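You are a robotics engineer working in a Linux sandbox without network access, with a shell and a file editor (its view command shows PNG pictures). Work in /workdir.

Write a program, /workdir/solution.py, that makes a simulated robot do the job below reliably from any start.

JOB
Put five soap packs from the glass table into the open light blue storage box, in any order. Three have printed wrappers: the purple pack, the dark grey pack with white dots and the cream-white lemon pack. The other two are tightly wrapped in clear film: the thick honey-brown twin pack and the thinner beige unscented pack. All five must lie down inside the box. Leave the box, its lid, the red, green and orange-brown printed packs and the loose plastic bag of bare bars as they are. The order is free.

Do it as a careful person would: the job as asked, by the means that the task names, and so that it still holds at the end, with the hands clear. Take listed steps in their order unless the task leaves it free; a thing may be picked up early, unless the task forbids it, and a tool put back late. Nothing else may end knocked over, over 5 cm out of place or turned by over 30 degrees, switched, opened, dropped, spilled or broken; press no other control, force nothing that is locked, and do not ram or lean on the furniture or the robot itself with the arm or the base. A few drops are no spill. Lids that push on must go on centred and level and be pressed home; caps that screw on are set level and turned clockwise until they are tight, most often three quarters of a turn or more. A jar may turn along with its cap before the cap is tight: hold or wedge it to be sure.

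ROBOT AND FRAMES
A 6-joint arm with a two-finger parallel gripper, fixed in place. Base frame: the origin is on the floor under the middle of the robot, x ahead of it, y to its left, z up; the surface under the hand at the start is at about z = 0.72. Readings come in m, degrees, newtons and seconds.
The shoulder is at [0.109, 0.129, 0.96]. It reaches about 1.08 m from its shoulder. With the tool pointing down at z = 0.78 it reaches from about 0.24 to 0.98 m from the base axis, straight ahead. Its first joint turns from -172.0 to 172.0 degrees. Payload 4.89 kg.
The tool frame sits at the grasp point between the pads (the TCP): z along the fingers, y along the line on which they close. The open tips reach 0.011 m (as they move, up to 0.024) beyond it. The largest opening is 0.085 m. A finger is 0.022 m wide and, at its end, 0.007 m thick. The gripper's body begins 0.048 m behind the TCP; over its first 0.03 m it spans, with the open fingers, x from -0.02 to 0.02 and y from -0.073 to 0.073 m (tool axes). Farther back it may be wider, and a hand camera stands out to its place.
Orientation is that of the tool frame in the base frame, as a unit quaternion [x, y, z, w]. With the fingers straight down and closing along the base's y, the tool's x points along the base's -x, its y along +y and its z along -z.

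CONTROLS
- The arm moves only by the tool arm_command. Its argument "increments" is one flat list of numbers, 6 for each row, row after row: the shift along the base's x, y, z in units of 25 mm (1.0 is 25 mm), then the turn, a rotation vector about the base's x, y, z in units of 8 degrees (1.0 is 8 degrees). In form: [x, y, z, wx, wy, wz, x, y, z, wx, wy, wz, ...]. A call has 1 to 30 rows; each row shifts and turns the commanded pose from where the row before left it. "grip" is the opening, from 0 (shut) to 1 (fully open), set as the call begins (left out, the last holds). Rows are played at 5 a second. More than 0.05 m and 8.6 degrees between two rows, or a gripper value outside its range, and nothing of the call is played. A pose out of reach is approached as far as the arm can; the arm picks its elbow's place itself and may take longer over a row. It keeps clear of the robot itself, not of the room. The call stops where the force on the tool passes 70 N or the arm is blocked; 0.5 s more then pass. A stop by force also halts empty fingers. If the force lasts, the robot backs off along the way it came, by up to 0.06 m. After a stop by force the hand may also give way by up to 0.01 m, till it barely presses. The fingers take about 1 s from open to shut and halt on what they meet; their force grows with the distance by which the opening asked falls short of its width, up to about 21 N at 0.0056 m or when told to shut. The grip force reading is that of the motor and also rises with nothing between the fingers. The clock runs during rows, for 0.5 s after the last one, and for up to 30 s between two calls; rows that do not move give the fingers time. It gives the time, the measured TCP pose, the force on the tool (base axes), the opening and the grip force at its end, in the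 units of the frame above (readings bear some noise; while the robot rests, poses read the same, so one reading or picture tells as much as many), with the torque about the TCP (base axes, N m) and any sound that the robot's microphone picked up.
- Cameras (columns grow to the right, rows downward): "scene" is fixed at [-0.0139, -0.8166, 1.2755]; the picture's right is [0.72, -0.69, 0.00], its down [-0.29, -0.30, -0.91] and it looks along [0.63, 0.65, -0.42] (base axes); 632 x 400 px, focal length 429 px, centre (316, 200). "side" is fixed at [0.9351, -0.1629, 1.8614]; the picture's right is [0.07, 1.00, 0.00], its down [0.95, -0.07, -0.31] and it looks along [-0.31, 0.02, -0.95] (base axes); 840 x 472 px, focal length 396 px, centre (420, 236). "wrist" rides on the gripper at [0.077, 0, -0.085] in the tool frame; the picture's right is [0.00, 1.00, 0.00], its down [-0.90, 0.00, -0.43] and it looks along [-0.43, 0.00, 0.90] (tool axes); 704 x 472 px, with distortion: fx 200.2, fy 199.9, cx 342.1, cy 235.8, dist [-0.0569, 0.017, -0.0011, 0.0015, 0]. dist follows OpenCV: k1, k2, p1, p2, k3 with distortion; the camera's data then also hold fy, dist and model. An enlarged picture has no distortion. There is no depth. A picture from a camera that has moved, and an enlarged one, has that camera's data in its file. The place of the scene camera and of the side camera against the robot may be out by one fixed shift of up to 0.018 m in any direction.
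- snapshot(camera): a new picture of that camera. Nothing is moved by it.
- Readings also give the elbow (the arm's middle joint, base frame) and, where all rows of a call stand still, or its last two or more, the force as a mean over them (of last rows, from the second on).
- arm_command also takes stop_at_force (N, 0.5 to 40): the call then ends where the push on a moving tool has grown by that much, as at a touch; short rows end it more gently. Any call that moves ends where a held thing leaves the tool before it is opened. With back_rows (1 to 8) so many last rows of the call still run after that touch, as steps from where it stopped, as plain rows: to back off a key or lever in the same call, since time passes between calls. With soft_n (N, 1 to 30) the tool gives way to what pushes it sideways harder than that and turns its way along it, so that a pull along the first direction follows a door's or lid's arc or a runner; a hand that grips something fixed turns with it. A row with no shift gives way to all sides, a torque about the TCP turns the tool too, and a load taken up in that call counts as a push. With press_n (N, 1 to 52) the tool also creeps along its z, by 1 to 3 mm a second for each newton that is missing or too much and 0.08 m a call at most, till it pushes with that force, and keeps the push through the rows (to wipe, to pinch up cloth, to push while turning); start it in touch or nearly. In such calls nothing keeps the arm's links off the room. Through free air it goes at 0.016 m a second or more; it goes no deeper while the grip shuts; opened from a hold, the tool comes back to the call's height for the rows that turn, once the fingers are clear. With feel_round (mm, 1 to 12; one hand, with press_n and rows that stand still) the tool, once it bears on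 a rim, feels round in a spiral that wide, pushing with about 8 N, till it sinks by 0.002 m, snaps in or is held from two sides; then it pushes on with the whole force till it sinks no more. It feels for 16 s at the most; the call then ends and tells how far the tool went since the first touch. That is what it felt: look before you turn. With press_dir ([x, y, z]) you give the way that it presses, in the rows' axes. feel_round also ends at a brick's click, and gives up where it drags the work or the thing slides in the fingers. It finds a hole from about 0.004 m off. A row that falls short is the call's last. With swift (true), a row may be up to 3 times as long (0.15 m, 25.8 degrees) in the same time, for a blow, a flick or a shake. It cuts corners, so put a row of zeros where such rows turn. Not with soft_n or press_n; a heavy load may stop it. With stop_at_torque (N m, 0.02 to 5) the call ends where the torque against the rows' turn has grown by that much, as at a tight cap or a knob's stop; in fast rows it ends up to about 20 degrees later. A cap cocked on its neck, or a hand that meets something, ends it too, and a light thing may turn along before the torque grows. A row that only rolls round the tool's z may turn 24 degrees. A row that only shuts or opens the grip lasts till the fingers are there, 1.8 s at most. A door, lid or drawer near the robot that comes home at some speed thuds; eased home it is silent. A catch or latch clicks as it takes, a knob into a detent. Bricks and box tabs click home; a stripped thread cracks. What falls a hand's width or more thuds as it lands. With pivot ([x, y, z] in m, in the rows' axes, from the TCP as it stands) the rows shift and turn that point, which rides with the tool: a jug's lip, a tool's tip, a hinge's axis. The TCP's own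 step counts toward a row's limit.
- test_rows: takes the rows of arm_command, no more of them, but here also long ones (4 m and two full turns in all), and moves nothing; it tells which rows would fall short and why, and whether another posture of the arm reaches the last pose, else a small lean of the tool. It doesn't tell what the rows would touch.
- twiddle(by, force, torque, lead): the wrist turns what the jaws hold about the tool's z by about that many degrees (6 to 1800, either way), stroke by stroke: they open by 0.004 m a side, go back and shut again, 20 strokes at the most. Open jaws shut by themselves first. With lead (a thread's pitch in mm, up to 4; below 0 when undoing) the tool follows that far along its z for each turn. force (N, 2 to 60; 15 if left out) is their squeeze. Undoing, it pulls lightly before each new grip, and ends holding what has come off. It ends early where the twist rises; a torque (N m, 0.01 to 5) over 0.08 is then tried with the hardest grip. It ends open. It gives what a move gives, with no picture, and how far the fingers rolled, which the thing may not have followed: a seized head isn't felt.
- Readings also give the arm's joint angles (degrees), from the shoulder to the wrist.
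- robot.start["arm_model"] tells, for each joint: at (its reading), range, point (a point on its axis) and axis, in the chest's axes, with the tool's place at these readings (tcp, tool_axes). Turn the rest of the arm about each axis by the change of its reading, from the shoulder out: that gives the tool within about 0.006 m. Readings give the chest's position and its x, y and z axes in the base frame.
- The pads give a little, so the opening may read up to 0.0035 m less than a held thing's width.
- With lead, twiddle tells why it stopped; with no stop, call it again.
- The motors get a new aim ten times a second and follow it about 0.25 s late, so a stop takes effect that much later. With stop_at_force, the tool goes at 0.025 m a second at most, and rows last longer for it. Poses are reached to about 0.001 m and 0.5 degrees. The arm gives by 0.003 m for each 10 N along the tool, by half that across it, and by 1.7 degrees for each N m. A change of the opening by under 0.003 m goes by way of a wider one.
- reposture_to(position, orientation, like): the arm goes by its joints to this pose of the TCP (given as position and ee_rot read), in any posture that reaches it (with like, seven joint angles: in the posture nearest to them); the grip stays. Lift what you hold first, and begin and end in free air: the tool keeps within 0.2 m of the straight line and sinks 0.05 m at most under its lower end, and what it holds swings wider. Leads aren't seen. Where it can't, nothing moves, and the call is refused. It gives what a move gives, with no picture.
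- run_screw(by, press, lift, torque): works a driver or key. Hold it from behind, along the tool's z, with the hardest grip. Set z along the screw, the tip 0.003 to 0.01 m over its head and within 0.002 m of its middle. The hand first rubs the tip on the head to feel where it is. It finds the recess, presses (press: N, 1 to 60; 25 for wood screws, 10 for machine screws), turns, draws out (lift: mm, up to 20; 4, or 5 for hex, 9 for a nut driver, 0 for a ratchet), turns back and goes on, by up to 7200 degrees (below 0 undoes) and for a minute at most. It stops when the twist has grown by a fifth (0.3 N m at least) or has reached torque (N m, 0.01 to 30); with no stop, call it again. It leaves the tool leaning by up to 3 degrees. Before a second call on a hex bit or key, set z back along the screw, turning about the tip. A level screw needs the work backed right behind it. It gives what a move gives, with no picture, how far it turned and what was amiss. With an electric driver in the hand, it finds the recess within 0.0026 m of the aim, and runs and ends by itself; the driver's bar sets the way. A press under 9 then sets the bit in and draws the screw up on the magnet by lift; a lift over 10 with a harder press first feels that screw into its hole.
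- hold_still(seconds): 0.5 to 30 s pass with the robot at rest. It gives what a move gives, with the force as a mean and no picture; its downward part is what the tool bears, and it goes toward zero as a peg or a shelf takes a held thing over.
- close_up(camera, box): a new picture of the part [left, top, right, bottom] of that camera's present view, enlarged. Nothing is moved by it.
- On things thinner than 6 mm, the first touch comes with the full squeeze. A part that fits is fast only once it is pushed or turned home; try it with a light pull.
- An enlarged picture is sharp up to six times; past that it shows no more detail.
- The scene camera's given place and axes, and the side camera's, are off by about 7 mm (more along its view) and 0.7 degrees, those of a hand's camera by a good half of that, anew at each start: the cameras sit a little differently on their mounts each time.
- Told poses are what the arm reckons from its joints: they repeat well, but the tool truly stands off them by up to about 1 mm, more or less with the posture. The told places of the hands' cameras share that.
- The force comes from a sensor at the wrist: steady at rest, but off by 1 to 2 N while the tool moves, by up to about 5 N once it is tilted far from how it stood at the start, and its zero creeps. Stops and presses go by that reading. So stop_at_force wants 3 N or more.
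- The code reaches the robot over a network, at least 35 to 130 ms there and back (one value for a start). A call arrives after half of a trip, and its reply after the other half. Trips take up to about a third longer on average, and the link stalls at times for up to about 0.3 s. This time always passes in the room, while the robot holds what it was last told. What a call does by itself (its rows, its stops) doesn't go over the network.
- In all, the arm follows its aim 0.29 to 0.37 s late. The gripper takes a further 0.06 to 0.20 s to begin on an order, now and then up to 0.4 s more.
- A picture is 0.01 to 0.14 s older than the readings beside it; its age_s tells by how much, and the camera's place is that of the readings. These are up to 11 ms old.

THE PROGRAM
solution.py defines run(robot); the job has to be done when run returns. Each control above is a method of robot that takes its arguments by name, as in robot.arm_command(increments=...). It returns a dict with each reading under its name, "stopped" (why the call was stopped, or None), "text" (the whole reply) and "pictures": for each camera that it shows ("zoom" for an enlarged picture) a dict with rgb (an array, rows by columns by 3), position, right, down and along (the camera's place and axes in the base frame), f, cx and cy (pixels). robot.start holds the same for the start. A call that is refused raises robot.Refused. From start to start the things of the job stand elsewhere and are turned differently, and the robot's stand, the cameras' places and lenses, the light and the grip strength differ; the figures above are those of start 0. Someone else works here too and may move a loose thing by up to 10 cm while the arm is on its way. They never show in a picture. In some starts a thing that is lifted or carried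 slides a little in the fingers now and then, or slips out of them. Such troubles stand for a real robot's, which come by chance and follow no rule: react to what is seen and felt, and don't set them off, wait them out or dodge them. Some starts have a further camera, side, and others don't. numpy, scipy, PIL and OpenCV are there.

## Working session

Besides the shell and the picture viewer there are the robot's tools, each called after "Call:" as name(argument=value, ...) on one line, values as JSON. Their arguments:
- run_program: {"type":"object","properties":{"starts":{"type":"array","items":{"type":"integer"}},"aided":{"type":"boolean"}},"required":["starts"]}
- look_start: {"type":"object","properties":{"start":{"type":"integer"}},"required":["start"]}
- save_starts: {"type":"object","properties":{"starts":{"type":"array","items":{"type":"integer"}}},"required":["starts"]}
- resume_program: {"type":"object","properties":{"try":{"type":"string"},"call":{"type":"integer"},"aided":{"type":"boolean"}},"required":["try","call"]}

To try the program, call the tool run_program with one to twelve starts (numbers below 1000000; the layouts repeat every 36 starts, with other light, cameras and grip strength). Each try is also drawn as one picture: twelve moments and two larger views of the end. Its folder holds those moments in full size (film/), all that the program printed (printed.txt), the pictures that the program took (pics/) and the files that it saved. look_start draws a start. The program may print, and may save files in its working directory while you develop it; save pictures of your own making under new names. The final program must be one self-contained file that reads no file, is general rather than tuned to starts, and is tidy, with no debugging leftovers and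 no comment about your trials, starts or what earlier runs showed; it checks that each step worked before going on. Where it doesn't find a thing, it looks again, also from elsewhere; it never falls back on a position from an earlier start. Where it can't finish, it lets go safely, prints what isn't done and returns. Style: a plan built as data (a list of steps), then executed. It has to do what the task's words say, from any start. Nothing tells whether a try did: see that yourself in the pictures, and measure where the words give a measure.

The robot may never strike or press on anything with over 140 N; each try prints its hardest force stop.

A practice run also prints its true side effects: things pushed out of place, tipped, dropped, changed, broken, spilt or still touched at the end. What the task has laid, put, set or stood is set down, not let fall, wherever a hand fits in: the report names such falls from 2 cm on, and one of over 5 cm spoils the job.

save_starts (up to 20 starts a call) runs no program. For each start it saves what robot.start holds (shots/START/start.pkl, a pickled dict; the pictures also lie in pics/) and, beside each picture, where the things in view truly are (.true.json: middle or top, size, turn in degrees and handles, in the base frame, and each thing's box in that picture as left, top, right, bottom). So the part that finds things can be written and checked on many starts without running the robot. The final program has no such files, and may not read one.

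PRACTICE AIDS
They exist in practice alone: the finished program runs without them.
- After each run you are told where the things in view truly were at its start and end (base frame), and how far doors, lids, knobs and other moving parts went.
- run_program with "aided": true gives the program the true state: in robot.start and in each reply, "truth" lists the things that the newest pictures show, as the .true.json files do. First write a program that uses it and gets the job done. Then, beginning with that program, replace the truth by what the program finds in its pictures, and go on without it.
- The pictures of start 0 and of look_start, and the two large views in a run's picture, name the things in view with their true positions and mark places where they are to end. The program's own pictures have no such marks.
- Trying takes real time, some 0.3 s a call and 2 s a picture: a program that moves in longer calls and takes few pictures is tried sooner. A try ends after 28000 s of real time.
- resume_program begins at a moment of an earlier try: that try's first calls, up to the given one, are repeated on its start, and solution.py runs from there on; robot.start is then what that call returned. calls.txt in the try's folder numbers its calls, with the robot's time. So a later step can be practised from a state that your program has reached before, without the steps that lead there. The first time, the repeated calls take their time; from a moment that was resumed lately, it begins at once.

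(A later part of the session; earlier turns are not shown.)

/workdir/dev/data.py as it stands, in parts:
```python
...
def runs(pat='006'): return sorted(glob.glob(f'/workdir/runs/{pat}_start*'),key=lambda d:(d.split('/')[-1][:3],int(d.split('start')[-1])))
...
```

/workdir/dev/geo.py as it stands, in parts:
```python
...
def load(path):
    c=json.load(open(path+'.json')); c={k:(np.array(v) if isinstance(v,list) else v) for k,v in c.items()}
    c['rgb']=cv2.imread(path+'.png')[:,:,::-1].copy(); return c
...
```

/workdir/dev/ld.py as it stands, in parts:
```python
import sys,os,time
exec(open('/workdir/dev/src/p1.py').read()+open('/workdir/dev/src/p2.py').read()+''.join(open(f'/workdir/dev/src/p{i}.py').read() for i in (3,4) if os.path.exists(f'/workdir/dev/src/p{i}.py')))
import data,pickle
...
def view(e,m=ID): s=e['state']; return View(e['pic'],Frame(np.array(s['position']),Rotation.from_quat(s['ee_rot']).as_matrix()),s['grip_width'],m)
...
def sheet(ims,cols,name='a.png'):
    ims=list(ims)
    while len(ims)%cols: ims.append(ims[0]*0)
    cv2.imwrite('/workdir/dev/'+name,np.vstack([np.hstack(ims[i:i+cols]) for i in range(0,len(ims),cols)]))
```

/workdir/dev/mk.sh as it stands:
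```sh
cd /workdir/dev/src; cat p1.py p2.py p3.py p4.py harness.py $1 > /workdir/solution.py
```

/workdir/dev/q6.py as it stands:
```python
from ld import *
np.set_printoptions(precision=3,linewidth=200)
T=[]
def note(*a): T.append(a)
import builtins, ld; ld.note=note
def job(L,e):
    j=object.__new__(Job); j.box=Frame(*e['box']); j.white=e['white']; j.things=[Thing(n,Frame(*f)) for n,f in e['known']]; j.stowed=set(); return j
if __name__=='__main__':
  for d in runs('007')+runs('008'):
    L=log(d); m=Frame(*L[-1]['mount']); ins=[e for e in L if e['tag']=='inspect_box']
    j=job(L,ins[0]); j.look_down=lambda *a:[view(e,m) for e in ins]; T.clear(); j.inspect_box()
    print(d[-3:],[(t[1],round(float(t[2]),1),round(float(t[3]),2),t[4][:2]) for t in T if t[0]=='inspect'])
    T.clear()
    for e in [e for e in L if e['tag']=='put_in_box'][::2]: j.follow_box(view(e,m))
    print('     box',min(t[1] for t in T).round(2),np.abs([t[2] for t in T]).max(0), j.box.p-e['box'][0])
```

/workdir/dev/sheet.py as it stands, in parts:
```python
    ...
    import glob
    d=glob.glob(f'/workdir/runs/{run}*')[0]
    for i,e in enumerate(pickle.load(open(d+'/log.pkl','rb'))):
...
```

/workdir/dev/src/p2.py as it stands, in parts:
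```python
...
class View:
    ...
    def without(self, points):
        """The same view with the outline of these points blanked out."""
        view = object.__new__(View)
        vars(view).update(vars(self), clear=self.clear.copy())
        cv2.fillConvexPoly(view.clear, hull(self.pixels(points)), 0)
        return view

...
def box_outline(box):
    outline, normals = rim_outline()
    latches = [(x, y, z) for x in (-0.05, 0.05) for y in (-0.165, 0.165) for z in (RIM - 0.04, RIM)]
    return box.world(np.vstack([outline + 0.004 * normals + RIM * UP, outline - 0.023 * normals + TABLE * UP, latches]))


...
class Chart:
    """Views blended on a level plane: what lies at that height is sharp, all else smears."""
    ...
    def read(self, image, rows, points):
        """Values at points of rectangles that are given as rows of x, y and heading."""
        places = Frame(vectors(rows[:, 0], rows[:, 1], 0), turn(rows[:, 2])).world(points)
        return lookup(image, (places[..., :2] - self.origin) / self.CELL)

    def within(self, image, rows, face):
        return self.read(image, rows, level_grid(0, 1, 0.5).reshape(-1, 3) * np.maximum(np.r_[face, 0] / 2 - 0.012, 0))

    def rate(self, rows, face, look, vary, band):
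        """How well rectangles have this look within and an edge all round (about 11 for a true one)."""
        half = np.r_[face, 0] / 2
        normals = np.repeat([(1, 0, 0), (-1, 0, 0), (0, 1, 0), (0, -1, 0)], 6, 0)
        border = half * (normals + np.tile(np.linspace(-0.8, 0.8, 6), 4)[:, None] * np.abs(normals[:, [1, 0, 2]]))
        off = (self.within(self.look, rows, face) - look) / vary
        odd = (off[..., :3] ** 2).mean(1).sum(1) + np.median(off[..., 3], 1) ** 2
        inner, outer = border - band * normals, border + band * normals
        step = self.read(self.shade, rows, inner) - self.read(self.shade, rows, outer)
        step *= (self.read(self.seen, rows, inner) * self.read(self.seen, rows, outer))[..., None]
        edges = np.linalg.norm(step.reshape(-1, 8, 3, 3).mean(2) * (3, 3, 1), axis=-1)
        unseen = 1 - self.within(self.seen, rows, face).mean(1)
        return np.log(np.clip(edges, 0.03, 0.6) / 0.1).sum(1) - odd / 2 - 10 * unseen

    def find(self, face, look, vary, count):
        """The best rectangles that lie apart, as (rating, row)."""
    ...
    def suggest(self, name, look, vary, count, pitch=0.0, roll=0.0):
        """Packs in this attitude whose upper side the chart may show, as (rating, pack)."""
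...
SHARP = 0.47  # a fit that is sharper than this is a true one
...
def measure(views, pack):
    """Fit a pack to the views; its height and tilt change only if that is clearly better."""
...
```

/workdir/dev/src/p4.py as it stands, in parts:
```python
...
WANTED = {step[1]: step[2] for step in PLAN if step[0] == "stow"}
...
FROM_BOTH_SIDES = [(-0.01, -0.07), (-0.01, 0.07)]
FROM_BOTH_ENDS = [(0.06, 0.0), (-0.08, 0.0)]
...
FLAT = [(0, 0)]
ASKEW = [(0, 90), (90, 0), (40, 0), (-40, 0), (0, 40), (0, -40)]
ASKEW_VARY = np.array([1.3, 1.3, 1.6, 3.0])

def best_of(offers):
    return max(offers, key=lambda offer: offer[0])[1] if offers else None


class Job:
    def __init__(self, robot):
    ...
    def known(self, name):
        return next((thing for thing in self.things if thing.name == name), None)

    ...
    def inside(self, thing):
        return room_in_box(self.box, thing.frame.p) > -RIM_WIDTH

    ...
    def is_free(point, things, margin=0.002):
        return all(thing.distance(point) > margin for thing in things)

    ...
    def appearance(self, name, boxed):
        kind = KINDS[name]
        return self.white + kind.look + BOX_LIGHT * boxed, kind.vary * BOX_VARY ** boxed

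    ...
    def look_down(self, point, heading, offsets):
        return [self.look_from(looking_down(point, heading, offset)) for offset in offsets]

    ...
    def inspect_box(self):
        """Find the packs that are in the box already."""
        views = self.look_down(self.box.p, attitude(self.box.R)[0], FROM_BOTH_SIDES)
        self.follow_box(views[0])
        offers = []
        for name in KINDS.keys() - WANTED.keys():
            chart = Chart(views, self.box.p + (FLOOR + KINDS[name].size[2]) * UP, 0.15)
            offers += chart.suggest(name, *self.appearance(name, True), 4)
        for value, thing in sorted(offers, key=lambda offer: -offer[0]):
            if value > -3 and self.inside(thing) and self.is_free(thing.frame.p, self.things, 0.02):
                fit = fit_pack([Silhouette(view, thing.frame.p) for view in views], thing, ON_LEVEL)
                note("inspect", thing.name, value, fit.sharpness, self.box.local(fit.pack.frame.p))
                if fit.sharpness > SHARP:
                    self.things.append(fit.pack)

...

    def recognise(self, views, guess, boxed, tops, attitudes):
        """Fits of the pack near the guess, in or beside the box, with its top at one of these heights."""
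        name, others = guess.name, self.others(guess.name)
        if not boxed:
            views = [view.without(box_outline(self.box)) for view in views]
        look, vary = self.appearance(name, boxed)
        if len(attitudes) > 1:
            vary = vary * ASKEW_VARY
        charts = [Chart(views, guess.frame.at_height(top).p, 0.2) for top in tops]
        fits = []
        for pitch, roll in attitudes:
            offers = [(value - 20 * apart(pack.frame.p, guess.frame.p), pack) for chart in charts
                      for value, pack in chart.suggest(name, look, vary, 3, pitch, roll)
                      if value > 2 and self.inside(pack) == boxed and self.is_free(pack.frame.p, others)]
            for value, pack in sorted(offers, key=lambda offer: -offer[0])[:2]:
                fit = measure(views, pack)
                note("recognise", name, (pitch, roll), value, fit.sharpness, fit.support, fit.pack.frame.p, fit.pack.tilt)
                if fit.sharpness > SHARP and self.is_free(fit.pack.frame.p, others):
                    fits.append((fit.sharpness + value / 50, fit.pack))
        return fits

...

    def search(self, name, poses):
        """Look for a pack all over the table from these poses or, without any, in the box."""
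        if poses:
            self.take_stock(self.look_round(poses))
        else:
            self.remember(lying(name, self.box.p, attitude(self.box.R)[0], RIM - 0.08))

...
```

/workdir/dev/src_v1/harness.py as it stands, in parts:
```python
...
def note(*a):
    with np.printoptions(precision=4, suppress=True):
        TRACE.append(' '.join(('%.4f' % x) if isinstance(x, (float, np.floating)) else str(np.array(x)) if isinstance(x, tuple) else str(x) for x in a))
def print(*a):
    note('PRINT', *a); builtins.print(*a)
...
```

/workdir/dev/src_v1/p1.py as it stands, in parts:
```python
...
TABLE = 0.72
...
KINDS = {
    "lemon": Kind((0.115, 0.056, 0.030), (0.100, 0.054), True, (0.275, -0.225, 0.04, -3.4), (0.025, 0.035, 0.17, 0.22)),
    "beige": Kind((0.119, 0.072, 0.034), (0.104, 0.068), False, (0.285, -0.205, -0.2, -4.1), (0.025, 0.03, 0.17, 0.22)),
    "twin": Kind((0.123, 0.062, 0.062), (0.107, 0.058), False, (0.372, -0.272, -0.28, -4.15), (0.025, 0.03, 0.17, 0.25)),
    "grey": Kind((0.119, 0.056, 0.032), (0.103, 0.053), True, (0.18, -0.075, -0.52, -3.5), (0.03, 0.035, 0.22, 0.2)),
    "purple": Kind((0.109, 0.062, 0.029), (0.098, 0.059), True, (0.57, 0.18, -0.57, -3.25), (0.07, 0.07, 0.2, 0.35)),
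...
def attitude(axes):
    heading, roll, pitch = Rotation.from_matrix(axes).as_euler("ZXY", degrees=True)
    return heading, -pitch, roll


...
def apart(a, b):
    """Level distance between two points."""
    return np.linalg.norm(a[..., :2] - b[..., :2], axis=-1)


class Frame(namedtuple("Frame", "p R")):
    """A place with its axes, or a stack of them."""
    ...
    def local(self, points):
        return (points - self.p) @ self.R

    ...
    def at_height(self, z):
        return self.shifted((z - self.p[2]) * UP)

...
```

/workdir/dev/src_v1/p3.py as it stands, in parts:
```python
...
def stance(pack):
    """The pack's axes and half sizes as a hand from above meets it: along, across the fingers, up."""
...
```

```bash
cd /workdir/dev; sed -i 's/if value > -3 and self.inside(thing)/if value > 2 and self.inside(thing)/' src/p4.py; cat > q7.py <<'E'
from q6 import *
import sys
R=[]
for d in (runs('007')+runs('008'))[int(sys.argv[1])::2]:
    L=log(d); m=Frame(*L[-1]['mount']); i=0; cnt={}
    while i<len(L)-1:
        e=L[i]
        if e['tag']!='examine': i+=1; continue
        j=job(L,e); V=[view(x,m) for x in L[i:i+2]]; i+=2
        mid=(V[0].camera.p+V[1].camera.p)/2
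        c=[t for t in j.things if t.name in WANTED]
        g=c[-1] if apart(c[-1].frame.p,mid)<.035 else min(c,key=lambda t:apart(t.frame.p,mid)-.2*t.top)
        boxed=j.inside(g); cnt[g.name,boxed]=cnt.get((g.name,boxed),0)+1
        if cnt[g.name,boxed]>3 or (d[-3:]=='111' and i>112): continue
        T.clear(); t0=time.time(); fits=j.recognise(V,g,boxed,[g.top],FLAT); p=best_of(fits)
        R.append((g.name,bool(boxed),d[-3:],i-2,[(round(float(t[3]),1),round(float(t[4]),2),round(float(t[7])),round(1000*float(t[6][2]-g.frame.p[2]))) for t in T],None if p is None else (p.tilt,apart(p.frame.p,g.frame.p)),time.time()-t0))
pickle.dump(R,open(f'q7_{sys.argv[1]}.pkl','wb'))
E
export OMP_NUM_THREADS=1; (python3 q7.py 0 & python3 q7.py 1; wait); python3 - <<'E'
import pickle,numpy as np
R=pickle.load(open('q7_0.pkl','rb'))+pickle.load(open('q7_1.pkl','rb'))
print(len(R),np.mean([r[-1] for r in R]))
for n in ('lemon','beige','twin','grey','purple'):
  for b in (False,True):
    a=[r for r in R if r[0]==n and r[1]==b]
    s=[r[4][0][1] for r in a if r[4]]; v=[r[4][0][0] for r in a if r[4]]
    print(n,b,len(a),'sharp',np.percentile(s,[0,20,50]).round(2),'value',np.percentile(v,[0,50]),'second max',max([r[4][1][1] for r in a if len(r[4])>1]+[0]))
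    for r in a:
        if r[5] is None or r[5][0]>0 or r[4][0][1]<.55 or (len(r[4])>1 and r[4][1][1]>.45): print('      ',r[2:6])
E
```

```text
194 0.39103426392545404
lemon False 34 sharp [0.76 0.86 0.89] value [ 7.3 12.8] second max 0.92
       ('rt0', 9, [(13.4, 0.86, 0, 0), (7.3, 0.86, 0, 0)], (np.float64(0.0), np.float64(0.0005440046051837182)))
       ('109', 9, [(13.4, 0.87, 0, 0), (5.4, 0.88, 0, 0)], (np.float64(8.537736462515939e-07), np.float64(0.002301657082005205)))
       ('109', 13, [(13.8, 0.88, 0, 0), (11.8, 0.88, 0, 0)], (np.float64(0.0), np.float64(0.0023046917217566377)))
       ('109', 16, [(11.2, 0.83, 0, 0), (10.6, 0.85, 0, 0)], (np.float64(8.537736462515939e-07), np.float64(0.08476244752372314)))
       ('111', 13, [(12.5, 0.8, 0, 0)], (np.float64(1.2074182697257333e-06), np.float64(0.0010565816639506204)))
       ('111', 17, [(13.3, 0.84, 0, 0), (2.2, 0.84, 0, 0)], (np.float64(0.0), np.float64(0.0007482250107453142)))
       ('113', 9, [(12.7, 0.92, 0, 0), (11.1, 0.92, 0, 0)], (np.float64(0.0), np.float64(0.002711792646762006)))
       ('113', 12, [(11.2, 0.91, 0, 0), (11.1, 0.9, 0, 0)], (np.float64(1.2074182697257333e-06), np.float64(0.08721030963865387)))
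       ('113', 14, [(13.0, 0.92, 0, 0), (10.0, 0.92, 0, 0)], (np.float64(0.0), np.float64(0.0005752583571770145)))
       ('115', 9, [(13.4, 0.9, 0, 0), (12.5, 0.9, 0, 0)], (np.float64(0.0), np.float64(0.0005795766614601159)))
       ('115', 12, [(11.8, 0.9, 0, 0), (10.3, 0.88, 0, 0)], (np.float64(0.0), np.float64(0.06844021910888952)))
       ('115', 14, [(13.6, 0.89, 0, 0), (10.9, 0.88, 0, 0)], (np.float64(8.537736462515939e-07), np.float64(0.0012697155373427036)))
       ('117', 9, [(13.2, 0.89, 0, 0)], (np.float64(8.537736462515939e-07), np.float64(0.00208593147911167)))
       ('117', 13, [(12.8, 0.9, 0, 0), (12.1, 0.9, 0, 0)], (np.float64(8.537736462515939e-07), np.float64(0.0021184534704974715)))
       ('117', 17, [(13.4, 0.9, 0, 0), (13.3, 0.89, 0, 0)], (np.float64(0.0), np.float64(0.0007370979299819581)))
       ('119', 9, [(12.8, 0.9, 0, 0)], (np.float64(8.537736462515939e-07), np.float64(0.0035187251834212655)))
       ('119', 13, [(12.6, 0.88, 0, 0), (11.4, 0.89, 0, 0)], (np.float64(0.0), np.float64(0.0011527273410525856)))
       ('119', 17, [(12.0, 0.88, 0, 0), (11.5, 0.9, 0, 0)], (np.float64(0.0), np.float64(0.0014395911282897528)))
       ('t37', 9, [(12.7, 0.9, 0, 0), (11.4, 0.89, 0, 0)], (np.float64(8.537736462515939e-07), np.float64(0.0023908987109017422)))
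       ('110', 9, [(12.3, 0.9, 0, 0)], (np.float64(8.537736462515939e-07), np.float64(0.0025566517254583675)))
       ('110', 12, [(11.8, 0.91, 0, 0), (3.5, 0.91, 0, 0)], (np.float64(0.0), np.float64(0.05884297102334022)))
       ('110', 14, [(12.5, 0.89, 0, 0), (6.0, 0.89, 0, 0)], (np.float64(0.0), np.float64(0.0009381408770225395)))
       ('112', 9, [(12.8, 0.86, 0, 0), (10.0, 0.86, 0, 0)], (np.float64(8.537736462515939e-07), np.float64(0.00166740595836937)))
       ('114', 13, [(12.8, 0.89, 0, 0)], (np.float64(8.537736462515939e-07), np.float64(0.00261023629872436)))
       ('116', 9, [(13.5, 0.89, 0, 0)], (np.float64(8.537736462515939e-07), np.float64(0.0026149797218247436)))
       ('118', 9, [(12.8, 0.91, 0, 0)], (np.float64(8.537736462515939e-07), np.float64(0.0017427417155283461)))
       ('118', 12, [(7.3, 0.86, 0, 0)], (np.float64(8.537736462515939e-07), np.float64(0.10153808862013565)))
       ('120', 9, [(13.6, 0.91, 0, 0), (3.9, 0.91, 0, 0)], (np.float64(8.537736462515939e-07), np.float64(0.0009690231114633627)))
       ('120', 13, [(13.1, 0.9, 0, 0), (11.2, 0.91, 0, 0)], (np.float64(0.0), np.float64(0.0008041075862041047)))
lemon True 14 sharp [0.81 0.84 0.86] value [12.7 13.3] second max 0.9
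       ('rt0', 13, [(13.9, 0.89, 0, 0), (4.2, 0.89, 0, 0)], (np.float64(8.537736462515939e-07), np.float64(0.000748400472493119)))
       ('109', 34, [(13.8, 0.86, 0, 0)], (np.float64(8.537736462515939e-07), np.float64(0.0018711330955454178)))
       ('111', 29, [(13.2, 0.86, 0, 0)], (np.float64(8.537736462515939e-07), np.float64(0.0031604598951906282)))
       ('113', 23, [(13.0, 0.87, 0, 0), (7.1, 0.85, 0, 0)], (np.float64(0.0), np.float64(0.0016407614217219073)))
       ('115', 18, [(13.3, 0.88, 0, 0), (7.5, 0.9, 0, 0)], (np.float64(1.2074182697257333e-06), np.float64(0.0006563214666370885)))
       ('117', 32, [(13.9, 0.81, 0, 0), (5.9, 0.8, 0, 0)], (np.float64(0.0), np.float64(0.0036393287546870536)))
       ('119', 34, [(13.3, 0.83, 0, 0)], (np.float64(1.2074182697257333e-06), np.float64(0.002653024306432507)))
       ('t37', 13, [(13.0, 0.86, 0, 0), (2.6, 0.87, 0, 0)], (np.float64(8.537736462515939e-07), np.float64(0.0011638261849002327)))
       ('112', 13, [(14.1, 0.85, 0, 0), (7.5, 0.86, 0, 0)], (np.float64(0.0), np.float64(0.0020757305269399158)))
       ('114', 34, [(12.8, 0.84, 0, 0)], (np.float64(8.537736462515939e-07), np.float64(0.0012510468591395599)))
       ('116', 13, [(13.1, 0.87, 0, 0), (6.0, 0.87, 0, 0)], (np.float64(0.0), np.float64(0.0015153379668099913)))
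       ('118', 44, [(12.7, 0.85, 0, 0)], (np.float64(1.2074182697257333e-06), np.float64(0.0034528145555530396)))
beige False 17 sharp [0.63 0.66 0.69] value [10.1 12.9] second max 0.72
       ('rt0', 15, [(12.9, 0.71, 0, 0), (10.9, 0.71, 0, 0)], (np.float64(0.0), np.float64(0.0046246774353229615)))
       ('111', 35, [(11.3, 0.67, 0, 0), (1.3, 0.68, 0, 0)], (np.float64(8.537736462515939e-07), np.float64(0.0014100516485920055)))
       ('113', 25, [(13.1, 0.69, 0, 0)], (np.float64(8.537736462515939e-07), np.float64(0.0015530123499022904)))
       ('117', 34, [(13.1, 0.63, 0, 0), (11.8, 0.61, 0, 0)], (np.float64(0.0), np.float64(0.0007505945796052731)))
       ('119', 39, [(12.9, 0.69, 0, 0), (12.7, 0.67, 0, 0)], (np.float64(1.2074182697257333e-06), np.float64(0.0018582286616101406)))
       ('110', 48, [(12.4, 0.72, 0, 0), (9.1, 0.72, 0, 0)], (np.float64(1.2074182697257333e-06), np.float64(0.0017254356933751902)))
       ('112', 15, [(12.3, 0.8, 0, 0)], (np.float64(8.537736462515939e-07), np.float64(0.0021631360133380086)))
       ('118', 46, [(12.6, 0.65, 0, 0)], (np.float64(8.537736462515939e-07), np.float64(0.0005095750323622228)))
       ('120', 48, [(12.9, 0.67, 0, 0), (6.4, 0.68, 0, 0)], (np.float64(0.0), np.float64(0.002124625657329076)))
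beige True 14 sharp [0.61 0.64 0.66] value [12.5 13.2] second max 0.7
       ('rt0', 19, [(13.4, 0.68, 0, 0), (8.0, 0.63, 45, 30)], (np.float64(0.0), np.float64(0.002024680053841266)))
       ('109', 44, [(12.5, 0.68, 0, 0), (7.3, 0.59, 0, 0)], (np.float64(8.537736462515939e-07), np.float64(0.0010370613713054663)))
       ('111', 39, [(12.6, 0.7, 0, 0)], (np.float64(8.537736462515939e-07), np.float64(0.0003948568007790464)))
       ('115', 24, [(13.2, 0.71, 0, 0), (8.0, 0.49, 43, 25)], (np.float64(8.537736462515939e-07), np.float64(0.0011365616301766731)))
       ('112', 19, [(12.5, 0.71, 0, 0), (3.1, 0.47, 39, 5)], (np.float64(8.537736462515939e-07), np.float64(0.0011581326254199319)))
       ('116', 19, [(13.7, 0.64, 0, 0), (5.5, 0.51, 46, 26)], (np.float64(0.0), np.float64(0.0021108797695401035)))
       ('118', 50, [(13.6, 0.67, 0, 0), (4.8, 0.32, 37, 15)], (np.float64(8.537736462515939e-07), np.float64(0.0017582623501466333)))
       ('120', 52, [(13.2, 0.66, 0, 0), (3.1, 0.7, 17, 19)], (np.float64(8.537736462515939e-07), np.float64(0.000584134065619742)))
twin False 36 sharp [0.65 0.72 0.76] value [11.7  13.25] second max 0
       ('rt0', 21, [(12.9, 0.77, 0, 0)], (np.float64(8.537736462515939e-07), np.float64(0.003952424994403151)))
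       ('109', 46, [(13.5, 0.78, 0, 0)], (np.float64(1.7075472925031877e-06), np.float64(0.0034806581582846425)))
       ('109', 50, [(13.3, 0.74, 0, 0)], (np.float64(8.537736462515939e-07), np.float64(0.0019118953249053162)))
       ('109', 54, [(13.1, 0.76, 0, 0)], (np.float64(8.537736462515939e-07), np.float64(0.0016479912929976018)))
       ('111', 49, [(11.7, 0.78, 0, 0)], (np.float64(1.2074182697257333e-06), np.float64(0.0008238006095709712)))
       ('113', 31, [(13.8, 0.76, 0, 0)], (np.float64(8.537736462515939e-07), np.float64(0.002101684808158866)))
       ('115', 34, [(12.1, 0.76, 0, 0)], (np.float64(8.537736462515939e-07), np.float64(0.001345025206774295)))
       ('117', 44, [(13.7, 0.72, 0, 0)], (np.float64(8.537736462515939e-07), np.float64(0.0012637147941571805)))
       ('119', 49, [(13.0, 0.73, 0, 0)], (np.float64(8.537736462515939e-07), np.float64(0.0020246674814984925)))
       ('t37', 21, [(12.6, 0.76, 0, 0)], (np.float64(8.537736462515939e-07), np.float64(0.0022653715998245)))
       ('t37', 26, [(12.4, 0.76, 0, 0)], (np.float64(8.537736462515939e-07), np.float64(0.002161674558612344)))
       ('110', 54, [(12.9, 0.75, 0, 0)], (np.float64(8.537736462515939e-07), np.float64(0.0030386595255249165)))
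       ('112', 21, [(13.1, 0.76, 0, 0)], (np.float64(8.537736462515939e-07), np.float64(0.0009014025773350882)))
       ('114', 46, [(13.5, 0.76, 0, 0)], (np.float64(8.537736462515939e-07), np.float64(0.0032888501268103065)))
       ('116', 25, [(13.4, 0.74, 0, 0)], (np.float64(8.537736462515939e-07), np.float64(0.00239411269956612)))
       ('116', 29, [(13.5, 0.72, 0, 0)], (np.float64(8.537736462515939e-07), np.float64(0.0009611903922854227)))
       ('118', 52, [(13.2, 0.74, 0, 0)], (np.float64(8.537736462515939e-07), np.float64(0.0022463448054668073)))
       ('118', 55, [(13.3, 0.74, 0, 0)], (np.float64(8.537736462515939e-07), np.float64(0.0014420261590112765)))
       ('120', 54, [(13.4, 0.77, 0, 0)], (np.float64(8.537736462515939e-07), np.float64(0.0026066574865841233)))
       ('120', 58, [(13.5, 0.75, 0, 0)], (np.float64(8.537736462515939e-07), np.float64(0.001133194705271226)))
twin True 6 sharp [0.6  0.61 0.61] value [ 4.5  11.65] second max 0.78
       ('rt0', 25, [(12.4, 0.61, 0, 0)], (np.float64(1.2074182697257333e-06), np.float64(0.0019840885724211085)))
       ('109', 58, [(6.4, 0.65, 0, 0)], (np.float64(8.537736462515939e-07), np.float64(0.0059526623091821496)))
       ('109', 149, [(4.5, 0.67, 0, 0)], (np.float64(8.537736462515939e-07), np.float64(0.001401236052525832)))
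       ('t37', 35, [(11.6, 0.61, 0, 0), (5.4, 0.78, 8, -17)], (np.float64(1.2074182697257333e-06), np.float64(0.0035736916330753503)))
       ('112', 25, [(11.7, 0.6, 0, 0), (5.4, 0.75, 10, -17)], (np.float64(0.0), np.float64(0.0023358155980711674)))
grey False 22 sharp [0.73 0.8  0.82] value [ 9.6 12.1] second max 0.79
       ('rt0', 27, [(12.3, 0.89, 0, 0), (-0.9, 0.41, 0, 0)], (np.float64(1.2074182697257333e-06), np.float64(0.0023216668824665677)))
       ('rt0', 31, [(11.4, 0.77, 0, 0), (2.4, 0.29, 0, 0)], (np.float64(1.2074182697257333e-06), np.float64(0.0033403859097602662)))
       ('113', 37, [(13.2, 0.87, 0, 0)], (np.float64(8.537736462515939e-07), np.float64(0.003128219015054584)))
       ('117', 97, [(12.1, 0.85, 0, 0)], (np.float64(8.537736462515939e-07), np.float64(0.00105126690526883)))
       ('119', 102, [(12.7, 0.8, 0, 0), (2.6, 0.28, 0, 0)], (np.float64(8.537736462515939e-07), np.float64(0.005142052047116905)))
       ('t37', 37, [(12.2, 0.79, 0, 0), (1.2, 0.79, 0, 0)], (np.float64(0.0), np.float64(0.005217239163042883)))
       ('112', 27, [(9.9, 0.81, 0, 0), (1.3, 0.03, 48, 266)], (np.float64(8.537736462515939e-07), np.float64(0.002015877237895868)))
       ('112', 32, [(13.3, 0.88, 0, 0)], (np.float64(8.537736462515939e-07), np.float64(0.000652192234630476)))
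       ('114', 99, [(12.1, 0.83, 0, 0)], (np.float64(8.537736462515939e-07), np.float64(0.004227225854885999)))
       ('116', 79, [(12.1, 0.89, 0, 0), (3.8, 0.4, 14, 22)], (np.float64(8.537736462515939e-07), np.float64(0.0011891576042327547)))
       ('118', 109, [(11.9, 0.8, 0, 0), (1.4, 0.5, 0, 0)], (np.float64(0.0), np.float64(0.002225134047474042)))
       ('118', 112, [(12.1, 0.79, 0, 0), (1.5, 0.78, 0, 0)], (np.float64(8.537736462515939e-07), np.float64(0.005822813636906882)))
       ('120', 112, [(11.8, 0.83, 0, 0), (1.5, 0.21, 0, 0)], (np.float64(1.2074182697257333e-06), np.float64(0.0010041695146449361)))
grey True 19 sharp [0.55 0.6  0.61] value [ 9.8 12.2] second max 0.48
       ('113', 41, [(9.8, 0.64, 0, 0), (2.9, 0.24, 0, 0)], (np.float64(8.537736462515939e-07), np.float64(0.0016437181498639018)))
       ('117', 101, [(12.5, 0.6, 0, 0), (3.8, 0.32, 34, -6)], (np.float64(1.2074182697257333e-06), np.float64(0.0023193627267250236)))
       ('119', 106, [(12.2, 0.61, 0, 0), (5.0, 0.48, 34, -17)], (np.float64(0.0), np.float64(0.0009689456581616937)))
       ('119', 111, [(12.2, 0.61, 0, 0), (5.8, 0.41, 28, -14)], (np.float64(8.537736462515939e-07), np.float64(0.0019613659541623824)))
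       ('t37', 46, [(12.4, 0.62, 0, 0), (3.1, 0.45, 0, 0)], (np.float64(8.537736462515939e-07), np.float64(0.003714960739444237)))
       ('t37', 67, [(13.6, 0.62, 0, 0), (6.3, 0.26, 0, 0)], (np.float64(1.2074182697257333e-06), np.float64(0.0007627430411328767)))
       ('110', 109, [(13.5, 0.64, 0, 0), (7.2, 0.27, 0, 0)], (np.float64(8.537736462515939e-07), np.float64(0.0030146553301493256)))
       ('112', 36, [(11.4, 0.64, 0, 0), (6.3, 0.33, 35, -9)], (np.float64(8.537736462515939e-07), np.float64(0.0034143531171668545)))
       ('112', 44, [(12.1, 0.58, 0, 0), (6.8, 0.37, 36, -9)], (np.float64(1.4787793334710982e-06), np.float64(0.0005113860992418453)))
       ('114', 103, [(12.1, 0.6, 0, 0), (6.1, 0.36, 0, 0)], (np.float64(8.537736462515939e-07), np.float64(0.00292638346417572)))
       ('118', 116, [(13.2, 0.58, 0, 0), (3.6, 0.27, 0, 0)], (np.float64(1.2074182697257333e-06), np.float64(0.0017339136811940228)))
purple False 20 sharp [0.85 0.87 0.88] value [11.   13.35] second max 0.91
       ('rt0', 37, [(13.4, 0.87, 0, 0), (2.8, 0.86, 0, 0)], (np.float64(8.537736462515939e-07), np.float64(0.0042650582442638075)))
       ('109', 105, [(12.9, 0.88, 0, 0), (12.6, 0.89, 0, 0)], (np.float64(0.0), np.float64(0.0039355924431987615)))
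       ('109', 108, [(12.8, 0.86, 0, 0), (5.2, 0.85, 0, 0)], (np.float64(8.537736462515939e-07), np.float64(0.0007604176079923851)))
       ('109', 111, [(12.7, 0.85, 0, 0), (4.1, 0.49, 0, 0)], (np.float64(8.537736462515939e-07), np.float64(0.0005812846168245176)))
       ('111', 105, [(12.4, 0.9, 0, 0), (11.9, 0.89, 0, 0)], (np.float64(0.0), np.float64(0.00752455758290923)))
       ('113', 43, [(13.4, 0.9, 0, 0), (11.3, 0.9, 0, 0)], (np.float64(0.0), np.float64(0.00298154551225425)))
       ('115', 90, [(13.4, 0.9, 0, 0), (8.7, 0.91, 0, 0)], (np.float64(8.537736462515939e-07), np.float64(0.001824523134889603)))
       ('117', 106, [(11.3, 0.88, 0, 0), (3.6, 0.87, 0, 0)], (np.float64(8.537736462515939e-07), np.float64(0.1059969242465032)))
       ('117', 108, [(13.5, 0.88, 0, 0), (5.3, 0.89, 0, 0)], (np.float64(8.537736462515939e-07), np.float64(0.0008541397802400749)))
       ('119', 108, [(13.3, 0.88, 0, 0), (5.5, 0.88, 0, 0)], (np.float64(8.537736462515939e-07), np.float64(0.003978709896620294)))
       ('t37', 48, [(13.5, 0.87, 0, 0), (12.5, 0.87, 0, 0)], (np.float64(8.537736462515939e-07), np.float64(0.0019583254058083335)))
       ('t37', 51, [(11.0, 0.87, 0, 0), (0.8, 0.87, 0, 0)], (np.float64(8.537736462515939e-07), np.float64(0.12241962642728008)))
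       ('t37', 53, [(13.5, 0.85, 0, 0)], (np.float64(8.537736462515939e-07), np.float64(0.001307511633460786)))
       ('112', 38, [(13.5, 0.91, 0, 0), (8.5, 0.9, 0, 0)], (np.float64(0.0), np.float64(0.002939523716485195)))
       ('114', 105, [(13.6, 0.9, 0, 0), (11.8, 0.9, 0, 0)], (np.float64(8.537736462515939e-07), np.float64(0.001298659954887379)))
       ('116', 85, [(13.6, 0.89, 0, 0), (11.5, 0.89, 0, 0)], (np.float64(0.0), np.float64(0.000950968746421858)))
       ('118', 118, [(13.0, 0.89, 0, 0), (9.4, 0.88, 0, 0)], (np.float64(0.0), np.float64(0.003118972650773207)))
       ('120', 118, [(13.2, 0.87, 0, 0), (6.1, 0.87, 0, 0)], (np.float64(8.537736462515939e-07), np.float64(0.010188247989693158)))
purple True 12 sharp [0.48 0.7  0.76] value [ 9.4 13.2] second max 0.77
       ('rt0', 41, [(12.9, 0.81, 0, 0), (7.4, 0.31, 39, 9)], (np.float64(8.537736462515939e-07), np.float64(0.0009412929093138542)))
       ('111', 109, [(9.4, 0.48, 35, 3), (4.8, 0.3, 0, 0)], (np.float64(35.29976335348637), np.float64(0.023019113765394044)))
       ('113', 47, [(13.4, 0.87, 8, -6), (8.0, 0.36, 40, 2)], (np.float64(8.498643212000756), np.float64(0.0002752163453121173)))
       ('115', 94, [(9.9, 0.56, 0, 0), (6.5, 0.76, 0, 0)], (np.float64(0.0), np.float64(0.002324713864509703)))
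       ('117', 117, [(13.3, 0.76, 0, 0), (9.8, 0.77, 0, 0)], (np.float64(8.537736462515939e-07), np.float64(0.00036639013438717806)))
       ('t37', 65, [(13.6, 0.86, 11, -6), (8.2, 0.35, 0, 0)], (np.float64(10.57015182063361), np.float64(0.002151468301163179)))
       ('112', 42, [(13.1, 0.74, 0, 0), (8.3, 0.74, 0, 0)], (np.float64(8.537736462515939e-07), np.float64(0.0008877133306630326)))
       ('116', 89, [(12.1, 0.69, 0, 0), (3.2, 0.49, 44, -4)], (np.float64(1.2074182697257333e-06), np.float64(0.005730027683544834)))
       ('118', 122, [(13.7, 0.75, 0, 0), (6.6, 0.74, 0, 0)], (np.float64(0.0), np.float64(0.0005752217734816509)))
```

```bash
cd /workdir/dev; cat > q8.py <<'E'
from q6 import *
ims=[]
for r,i,n in (('008_start111',109,'purple'),('008_start115',94,'purple'),('008_start109',58,'twin'),('008_start109',149,'twin')):
    L=log('/workdir/runs/'+r); m=Frame(*L[-1]['mount']); e=L[i]; j=job(L,e); V=[view(x,m) for x in L[i:i+2]]; g=j.known(n)
    ch=Chart(V,g.frame.at_height(g.top).p,.2); look,vary=j.appearance(n,True); row=np.r_[g.frame.p[:2],attitude(g.frame.R)[0]]
    w=ch.within(ch.look,row[None],KINDS[n].face)[0]
    print(r,n,'rate at guess',ch.rate(row[None],KINDS[n].face,look,vary,.004),'off',np.median(w,0)-look,'sd',w.std(0),'vary',vary,[(round(v,1),x-row) for v,x in ch.find(KINDS[n].face,look,vary,3)], measure(V,g)[1:])
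    ims.append(cv2.resize(V[0].rgb[:,:,::-1].astype(np.uint8),None,fx=.7,fy=.7))
sheet(ims,2)
E
python3 q8.py
```

```text
008_start111 purple rate at guess [6.431] off [ 0.071 -0.024  0.354 -0.006] sd [0.066 0.091 0.739 0.828] vary [0.084 0.084 0.32  0.7  ] [(np.float64(9.9), array([  0.01 ,   0.018, 118.735])), (np.float64(5.5), array([ 0.026, -0.024, 68.454])), (np.float64(3.0), array([-0.022,  0.054, 69.365]))] (np.float64(0.987093527139326), np.float32(0.7805006))
008_start115 purple rate at guess [8.049] off [ 0.062 -0.022  0.243  0.067] sd [0.072 0.076 0.615 0.728] vary [0.084 0.084 0.32  0.7  ] [(np.float64(10.3), array([  0.001,   0.017, 144.033])), (np.float64(6.9), array([ 0.008, -0.014, 41.326])), (np.float64(1.0), array([-0.045,  0.077, -1.252]))] (np.float64(0.9626526719288445), np.float32(0.7648134))
008_start109 twin rate at guess [-0.949] off [ 0.019 -0.014  0.265  0.953] sd [0.021 0.033 0.873 1.028] vary [0.03  0.036 0.272 0.5  ] [(np.float64(6.7), array([ -0.006,   0.014, -18.935])), (np.float64(-0.4), array([ 0.141,  0.068, 45.02 ])), (np.float64(1.4), array([ 0.15 ,  0.116, 93.884]))] (np.float64(1.1400681900240472), np.float32(0.6485487))
008_start109 twin rate at guess [1.205] off [ 0.023 -0.019  0.297  0.598] sd [0.023 0.035 0.949 1.098] vary [0.03  0.036 0.272 0.5  ] [(np.float64(4.7), array([  0.001,   0.012, -28.424])), (np.float64(1.0), array([ 0.15 ,  0.115, 92.618])), (np.float64(-0.7), array([ 0.138,  0.052, 60.824]))] (np.float64(1.143952027260969), np.float32(0.67422813))
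```

View /workdir/dev/a.png

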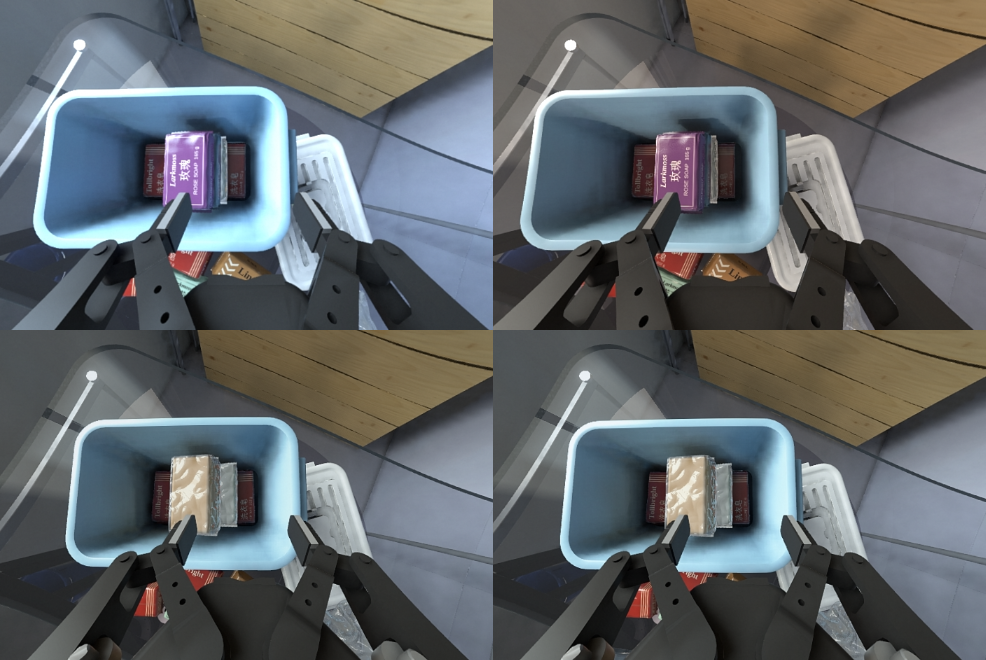

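```bash
cd /workdir/dev; python3 - <<'E'
s=open('src/p2.py').read()
s=s.replace('''        off = (self.within(self.look, rows, face) - look) / vary
''','''        seen = self.within(self.seen, rows, face)
        off = (self.within(self.look, rows, face) - look) / vary * seen[..., None]
''')
s=s.replace('''        unseen = 1 - self.within(self.seen, rows, face).mean(1)
        return np.log(np.clip(edges, 0.03, 0.6) / 0.1).sum(1) - odd / 2 - 10 * unseen''','''        return np.log(np.clip(edges, 0.03, 0.6) / 0.1).sum(1) - odd / 2 - 12 * (1 - seen.mean(1))''')
open('src/p2.py','w').write(s)
s=open('src/p4.py').read()
a=s.index("    def recognise"); b=s.index("    def search")
s=s[:a]+'''    def recognise(self, views, guess, tops, attitudes):
        """The best fit of a pack near the guess, with its top at one of these heights, or None."""
        name, boxed, others = guess.name, self.inside(guess), self.others(guess.name)
        if not boxed:
            views = [view.without(box_outline(self.box)) for view in views]
        look, vary = self.appearance(name, boxed)
        charts = [Chart(views, guess.frame.at_height(top).p, 0.2) for top in tops]
        offers, fits = [(7.0, guess)], []
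        for pitch, roll in attitudes:
            found = [(value - 20 * apart(pack.frame.p, guess.frame.p), pack) for chart in charts
                     for value, pack in chart.suggest(name, look, vary * ASKEW_VARY ** (len(tops) > 1), 3, pitch, roll)
                     if value > 2 and self.inside(pack) == boxed and self.is_free(pack.frame.p, others)]
            offers += sorted(found, key=lambda offer: -offer[0])[:2]
        for value, pack in offers:
            fit = measure(views, pack)
            note("recognise", name, pack.tilt, value, fit.sharpness, fit.support, fit.pack.frame.p, fit.pack.tilt)
            if fit.sharpness > SHARP and self.is_free(fit.pack.frame.p, others):
                fits.append((fit.sharpness + value / 30, fit.pack))
        return max(fits, key=lambda fit: fit[0])[1] if fits else None

    def examine(self, guess):
        """The pack as it lies near the guess, or None. One that is not plainly flat gets more views."""
        point, heading = guess.frame.p, attitude(stance(guess)[0].R)[0]
        if self.inside(guess):
            along = np.clip(self.box.local(point)[1], -0.058, 0.058)
            point, heading = self.box.p + along * self.box.R[:, 1], attitude(self.box.R)[0]
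        views = self.look_down(point, heading, FROM_BOTH_SIDES)
        pack = self.recognise(views, guess, [guess.top], FLAT)
        if pack is None or pack.tilt > 12:
            views += self.look_down(point, heading, FROM_BOTH_ENDS)
            tops = TABLE + KINDS[guess.name].size[2] + np.arange(0, 0.13, 0.025)
            pack = self.recognise(views, pack or guess, tops, FLAT + ASKEW)
        return pack

'''+s[b:]
s=s.replace('''

def best_of(offers):
    return max(offers, key=lambda offer: offer[0])[1] if offers else None
''','')
open('src/p4.py','w').write(s)
E
sed -i 's/fits=j.recognise(V,g,boxed,\[g.top\],FLAT); p=best_of(fits)/p=j.recognise(V,g,[g.top],FLAT)/' q7.py
export OMP_NUM_THREADS=1; (python3 q7.py 0 & python3 q7.py 1; wait); cat > q7r.py <<'E'
import pickle,numpy as np
R=pickle.load(open('q7_0.pkl','rb'))+pickle.load(open('q7_1.pkl','rb'))
for n in ('lemon','beige','twin','grey','purple'):
  for b in (False,True):
    a=[r for r in R if r[0]==n and r[1]==b]
    s=[r[4][1][1] for r in a if len(r[4])>1]; v=[r[4][1][0] for r in a if len(r[4])>1]
    print(n,b,len(a),len(s),'sharp',np.percentile(s,[0,50]).round(2),'value',np.percentile(v,[0,50]))
    for r in a:
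        if r[5] is None or r[5][0]>1 or r[5][1]>.012: print('      ',r[2:5],np.round(r[5],3) if r[5] else None)
E
python3 q7r.py
```

```text
lemon False 34 34 sharp [0.76 0.89] value [ 7.3 12.8]
       ('109', 16, [(7.0, 0.13, 0, 0), (11.2, 0.83, 0, 0), (10.6, 0.85, 0, 0)]) [0.    0.085]
       ('113', 12, [(7.0, 0.28, 10, 34), (11.2, 0.91, 0, 0), (11.1, 0.9, 0, 0)]) [0.    0.087]
       ('115', 12, [(7.0, 0.88, 0, 0), (11.8, 0.9, 0, 0)]) [0.    0.068]
       ('110', 12, [(7.0, 0.93, 0, 0), (11.8, 0.91, 0, 0), (3.5, 0.91, 0, 0)]) [0.    0.059]
       ('114', 16, [(7.0, 0.24, 0, 0), (12.2, 0.86, 0, 0)]) [0.    0.066]
       ('118', 12, [(7.0, 0.08, 0, 0), (7.3, 0.86, 0, 0)]) [0.    0.102]
lemon True 14 14 sharp [0.81 0.86] value [12.7 13.3]
beige False 17 17 sharp [0.63 0.69] value [10.1 12.9]
       ('120', 46, [(7.0, 0.17, 0, 0), (10.1, 0.65, 0, 0)]) [0.   0.13]
beige True 14 14 sharp [0.61 0.66] value [12.5 13.2]
twin False 36 36 sharp [0.65 0.76] value [11.7  13.25]
       ('t37', 24, [(7.0, 0.25, 28, 28), (11.8, 0.65, 0, 0)]) [0.    0.097]
twin True 6 6 sharp [0.6  0.61] value [ 7.5  11.65]
grey False 22 22 sharp [0.73 0.82] value [ 9.6 12.1]
       ('t37', 40, [(7.0, 0.18, 0, 0), (9.6, 0.82, 0, 0), (1.4, 0.16, 0, 0)]) [0.    0.083]
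       ('112', 30, [(7.0, 0.27, 0, 0), (11.7, 0.88, 0, 0)]) [0.    0.072]
grey True 19 19 sharp [0.55 0.61] value [ 9.8 12.2]
purple False 20 20 sharp [0.85 0.88] value [11.   13.35]
       ('117', 106, [(7.0, 0.03, 52, 155), (11.3, 0.88, 0, 0), (3.6, 0.87, 0, 0)]) [0.    0.106]
       ('t37', 51, [(7.0, 0.29, 0, 0), (11.0, 0.87, 0, 0), (0.8, 0.87, 0, 0)]) [0.    0.122]
purple True 12 12 sharp [0.69 0.78] value [ 9.8 13.2]
       ('113', 47, [(7.0, 0.87, 8, -6), (13.4, 0.87, 8, -6), (8.0, 0.36, 40, 2)]) [8.499 0.   ]
       ('t37', 65, [(7.0, 0.86, 10, -6), (13.6, 0.86, 11, -6), (8.2, 0.35, 0, 0)]) [1.057e+01 2.000e-03]
```

```bash
cd /workdir; sh dev/mk.sh; python3 -m py_compile solution.py && echo ok
```

```text
ok
```

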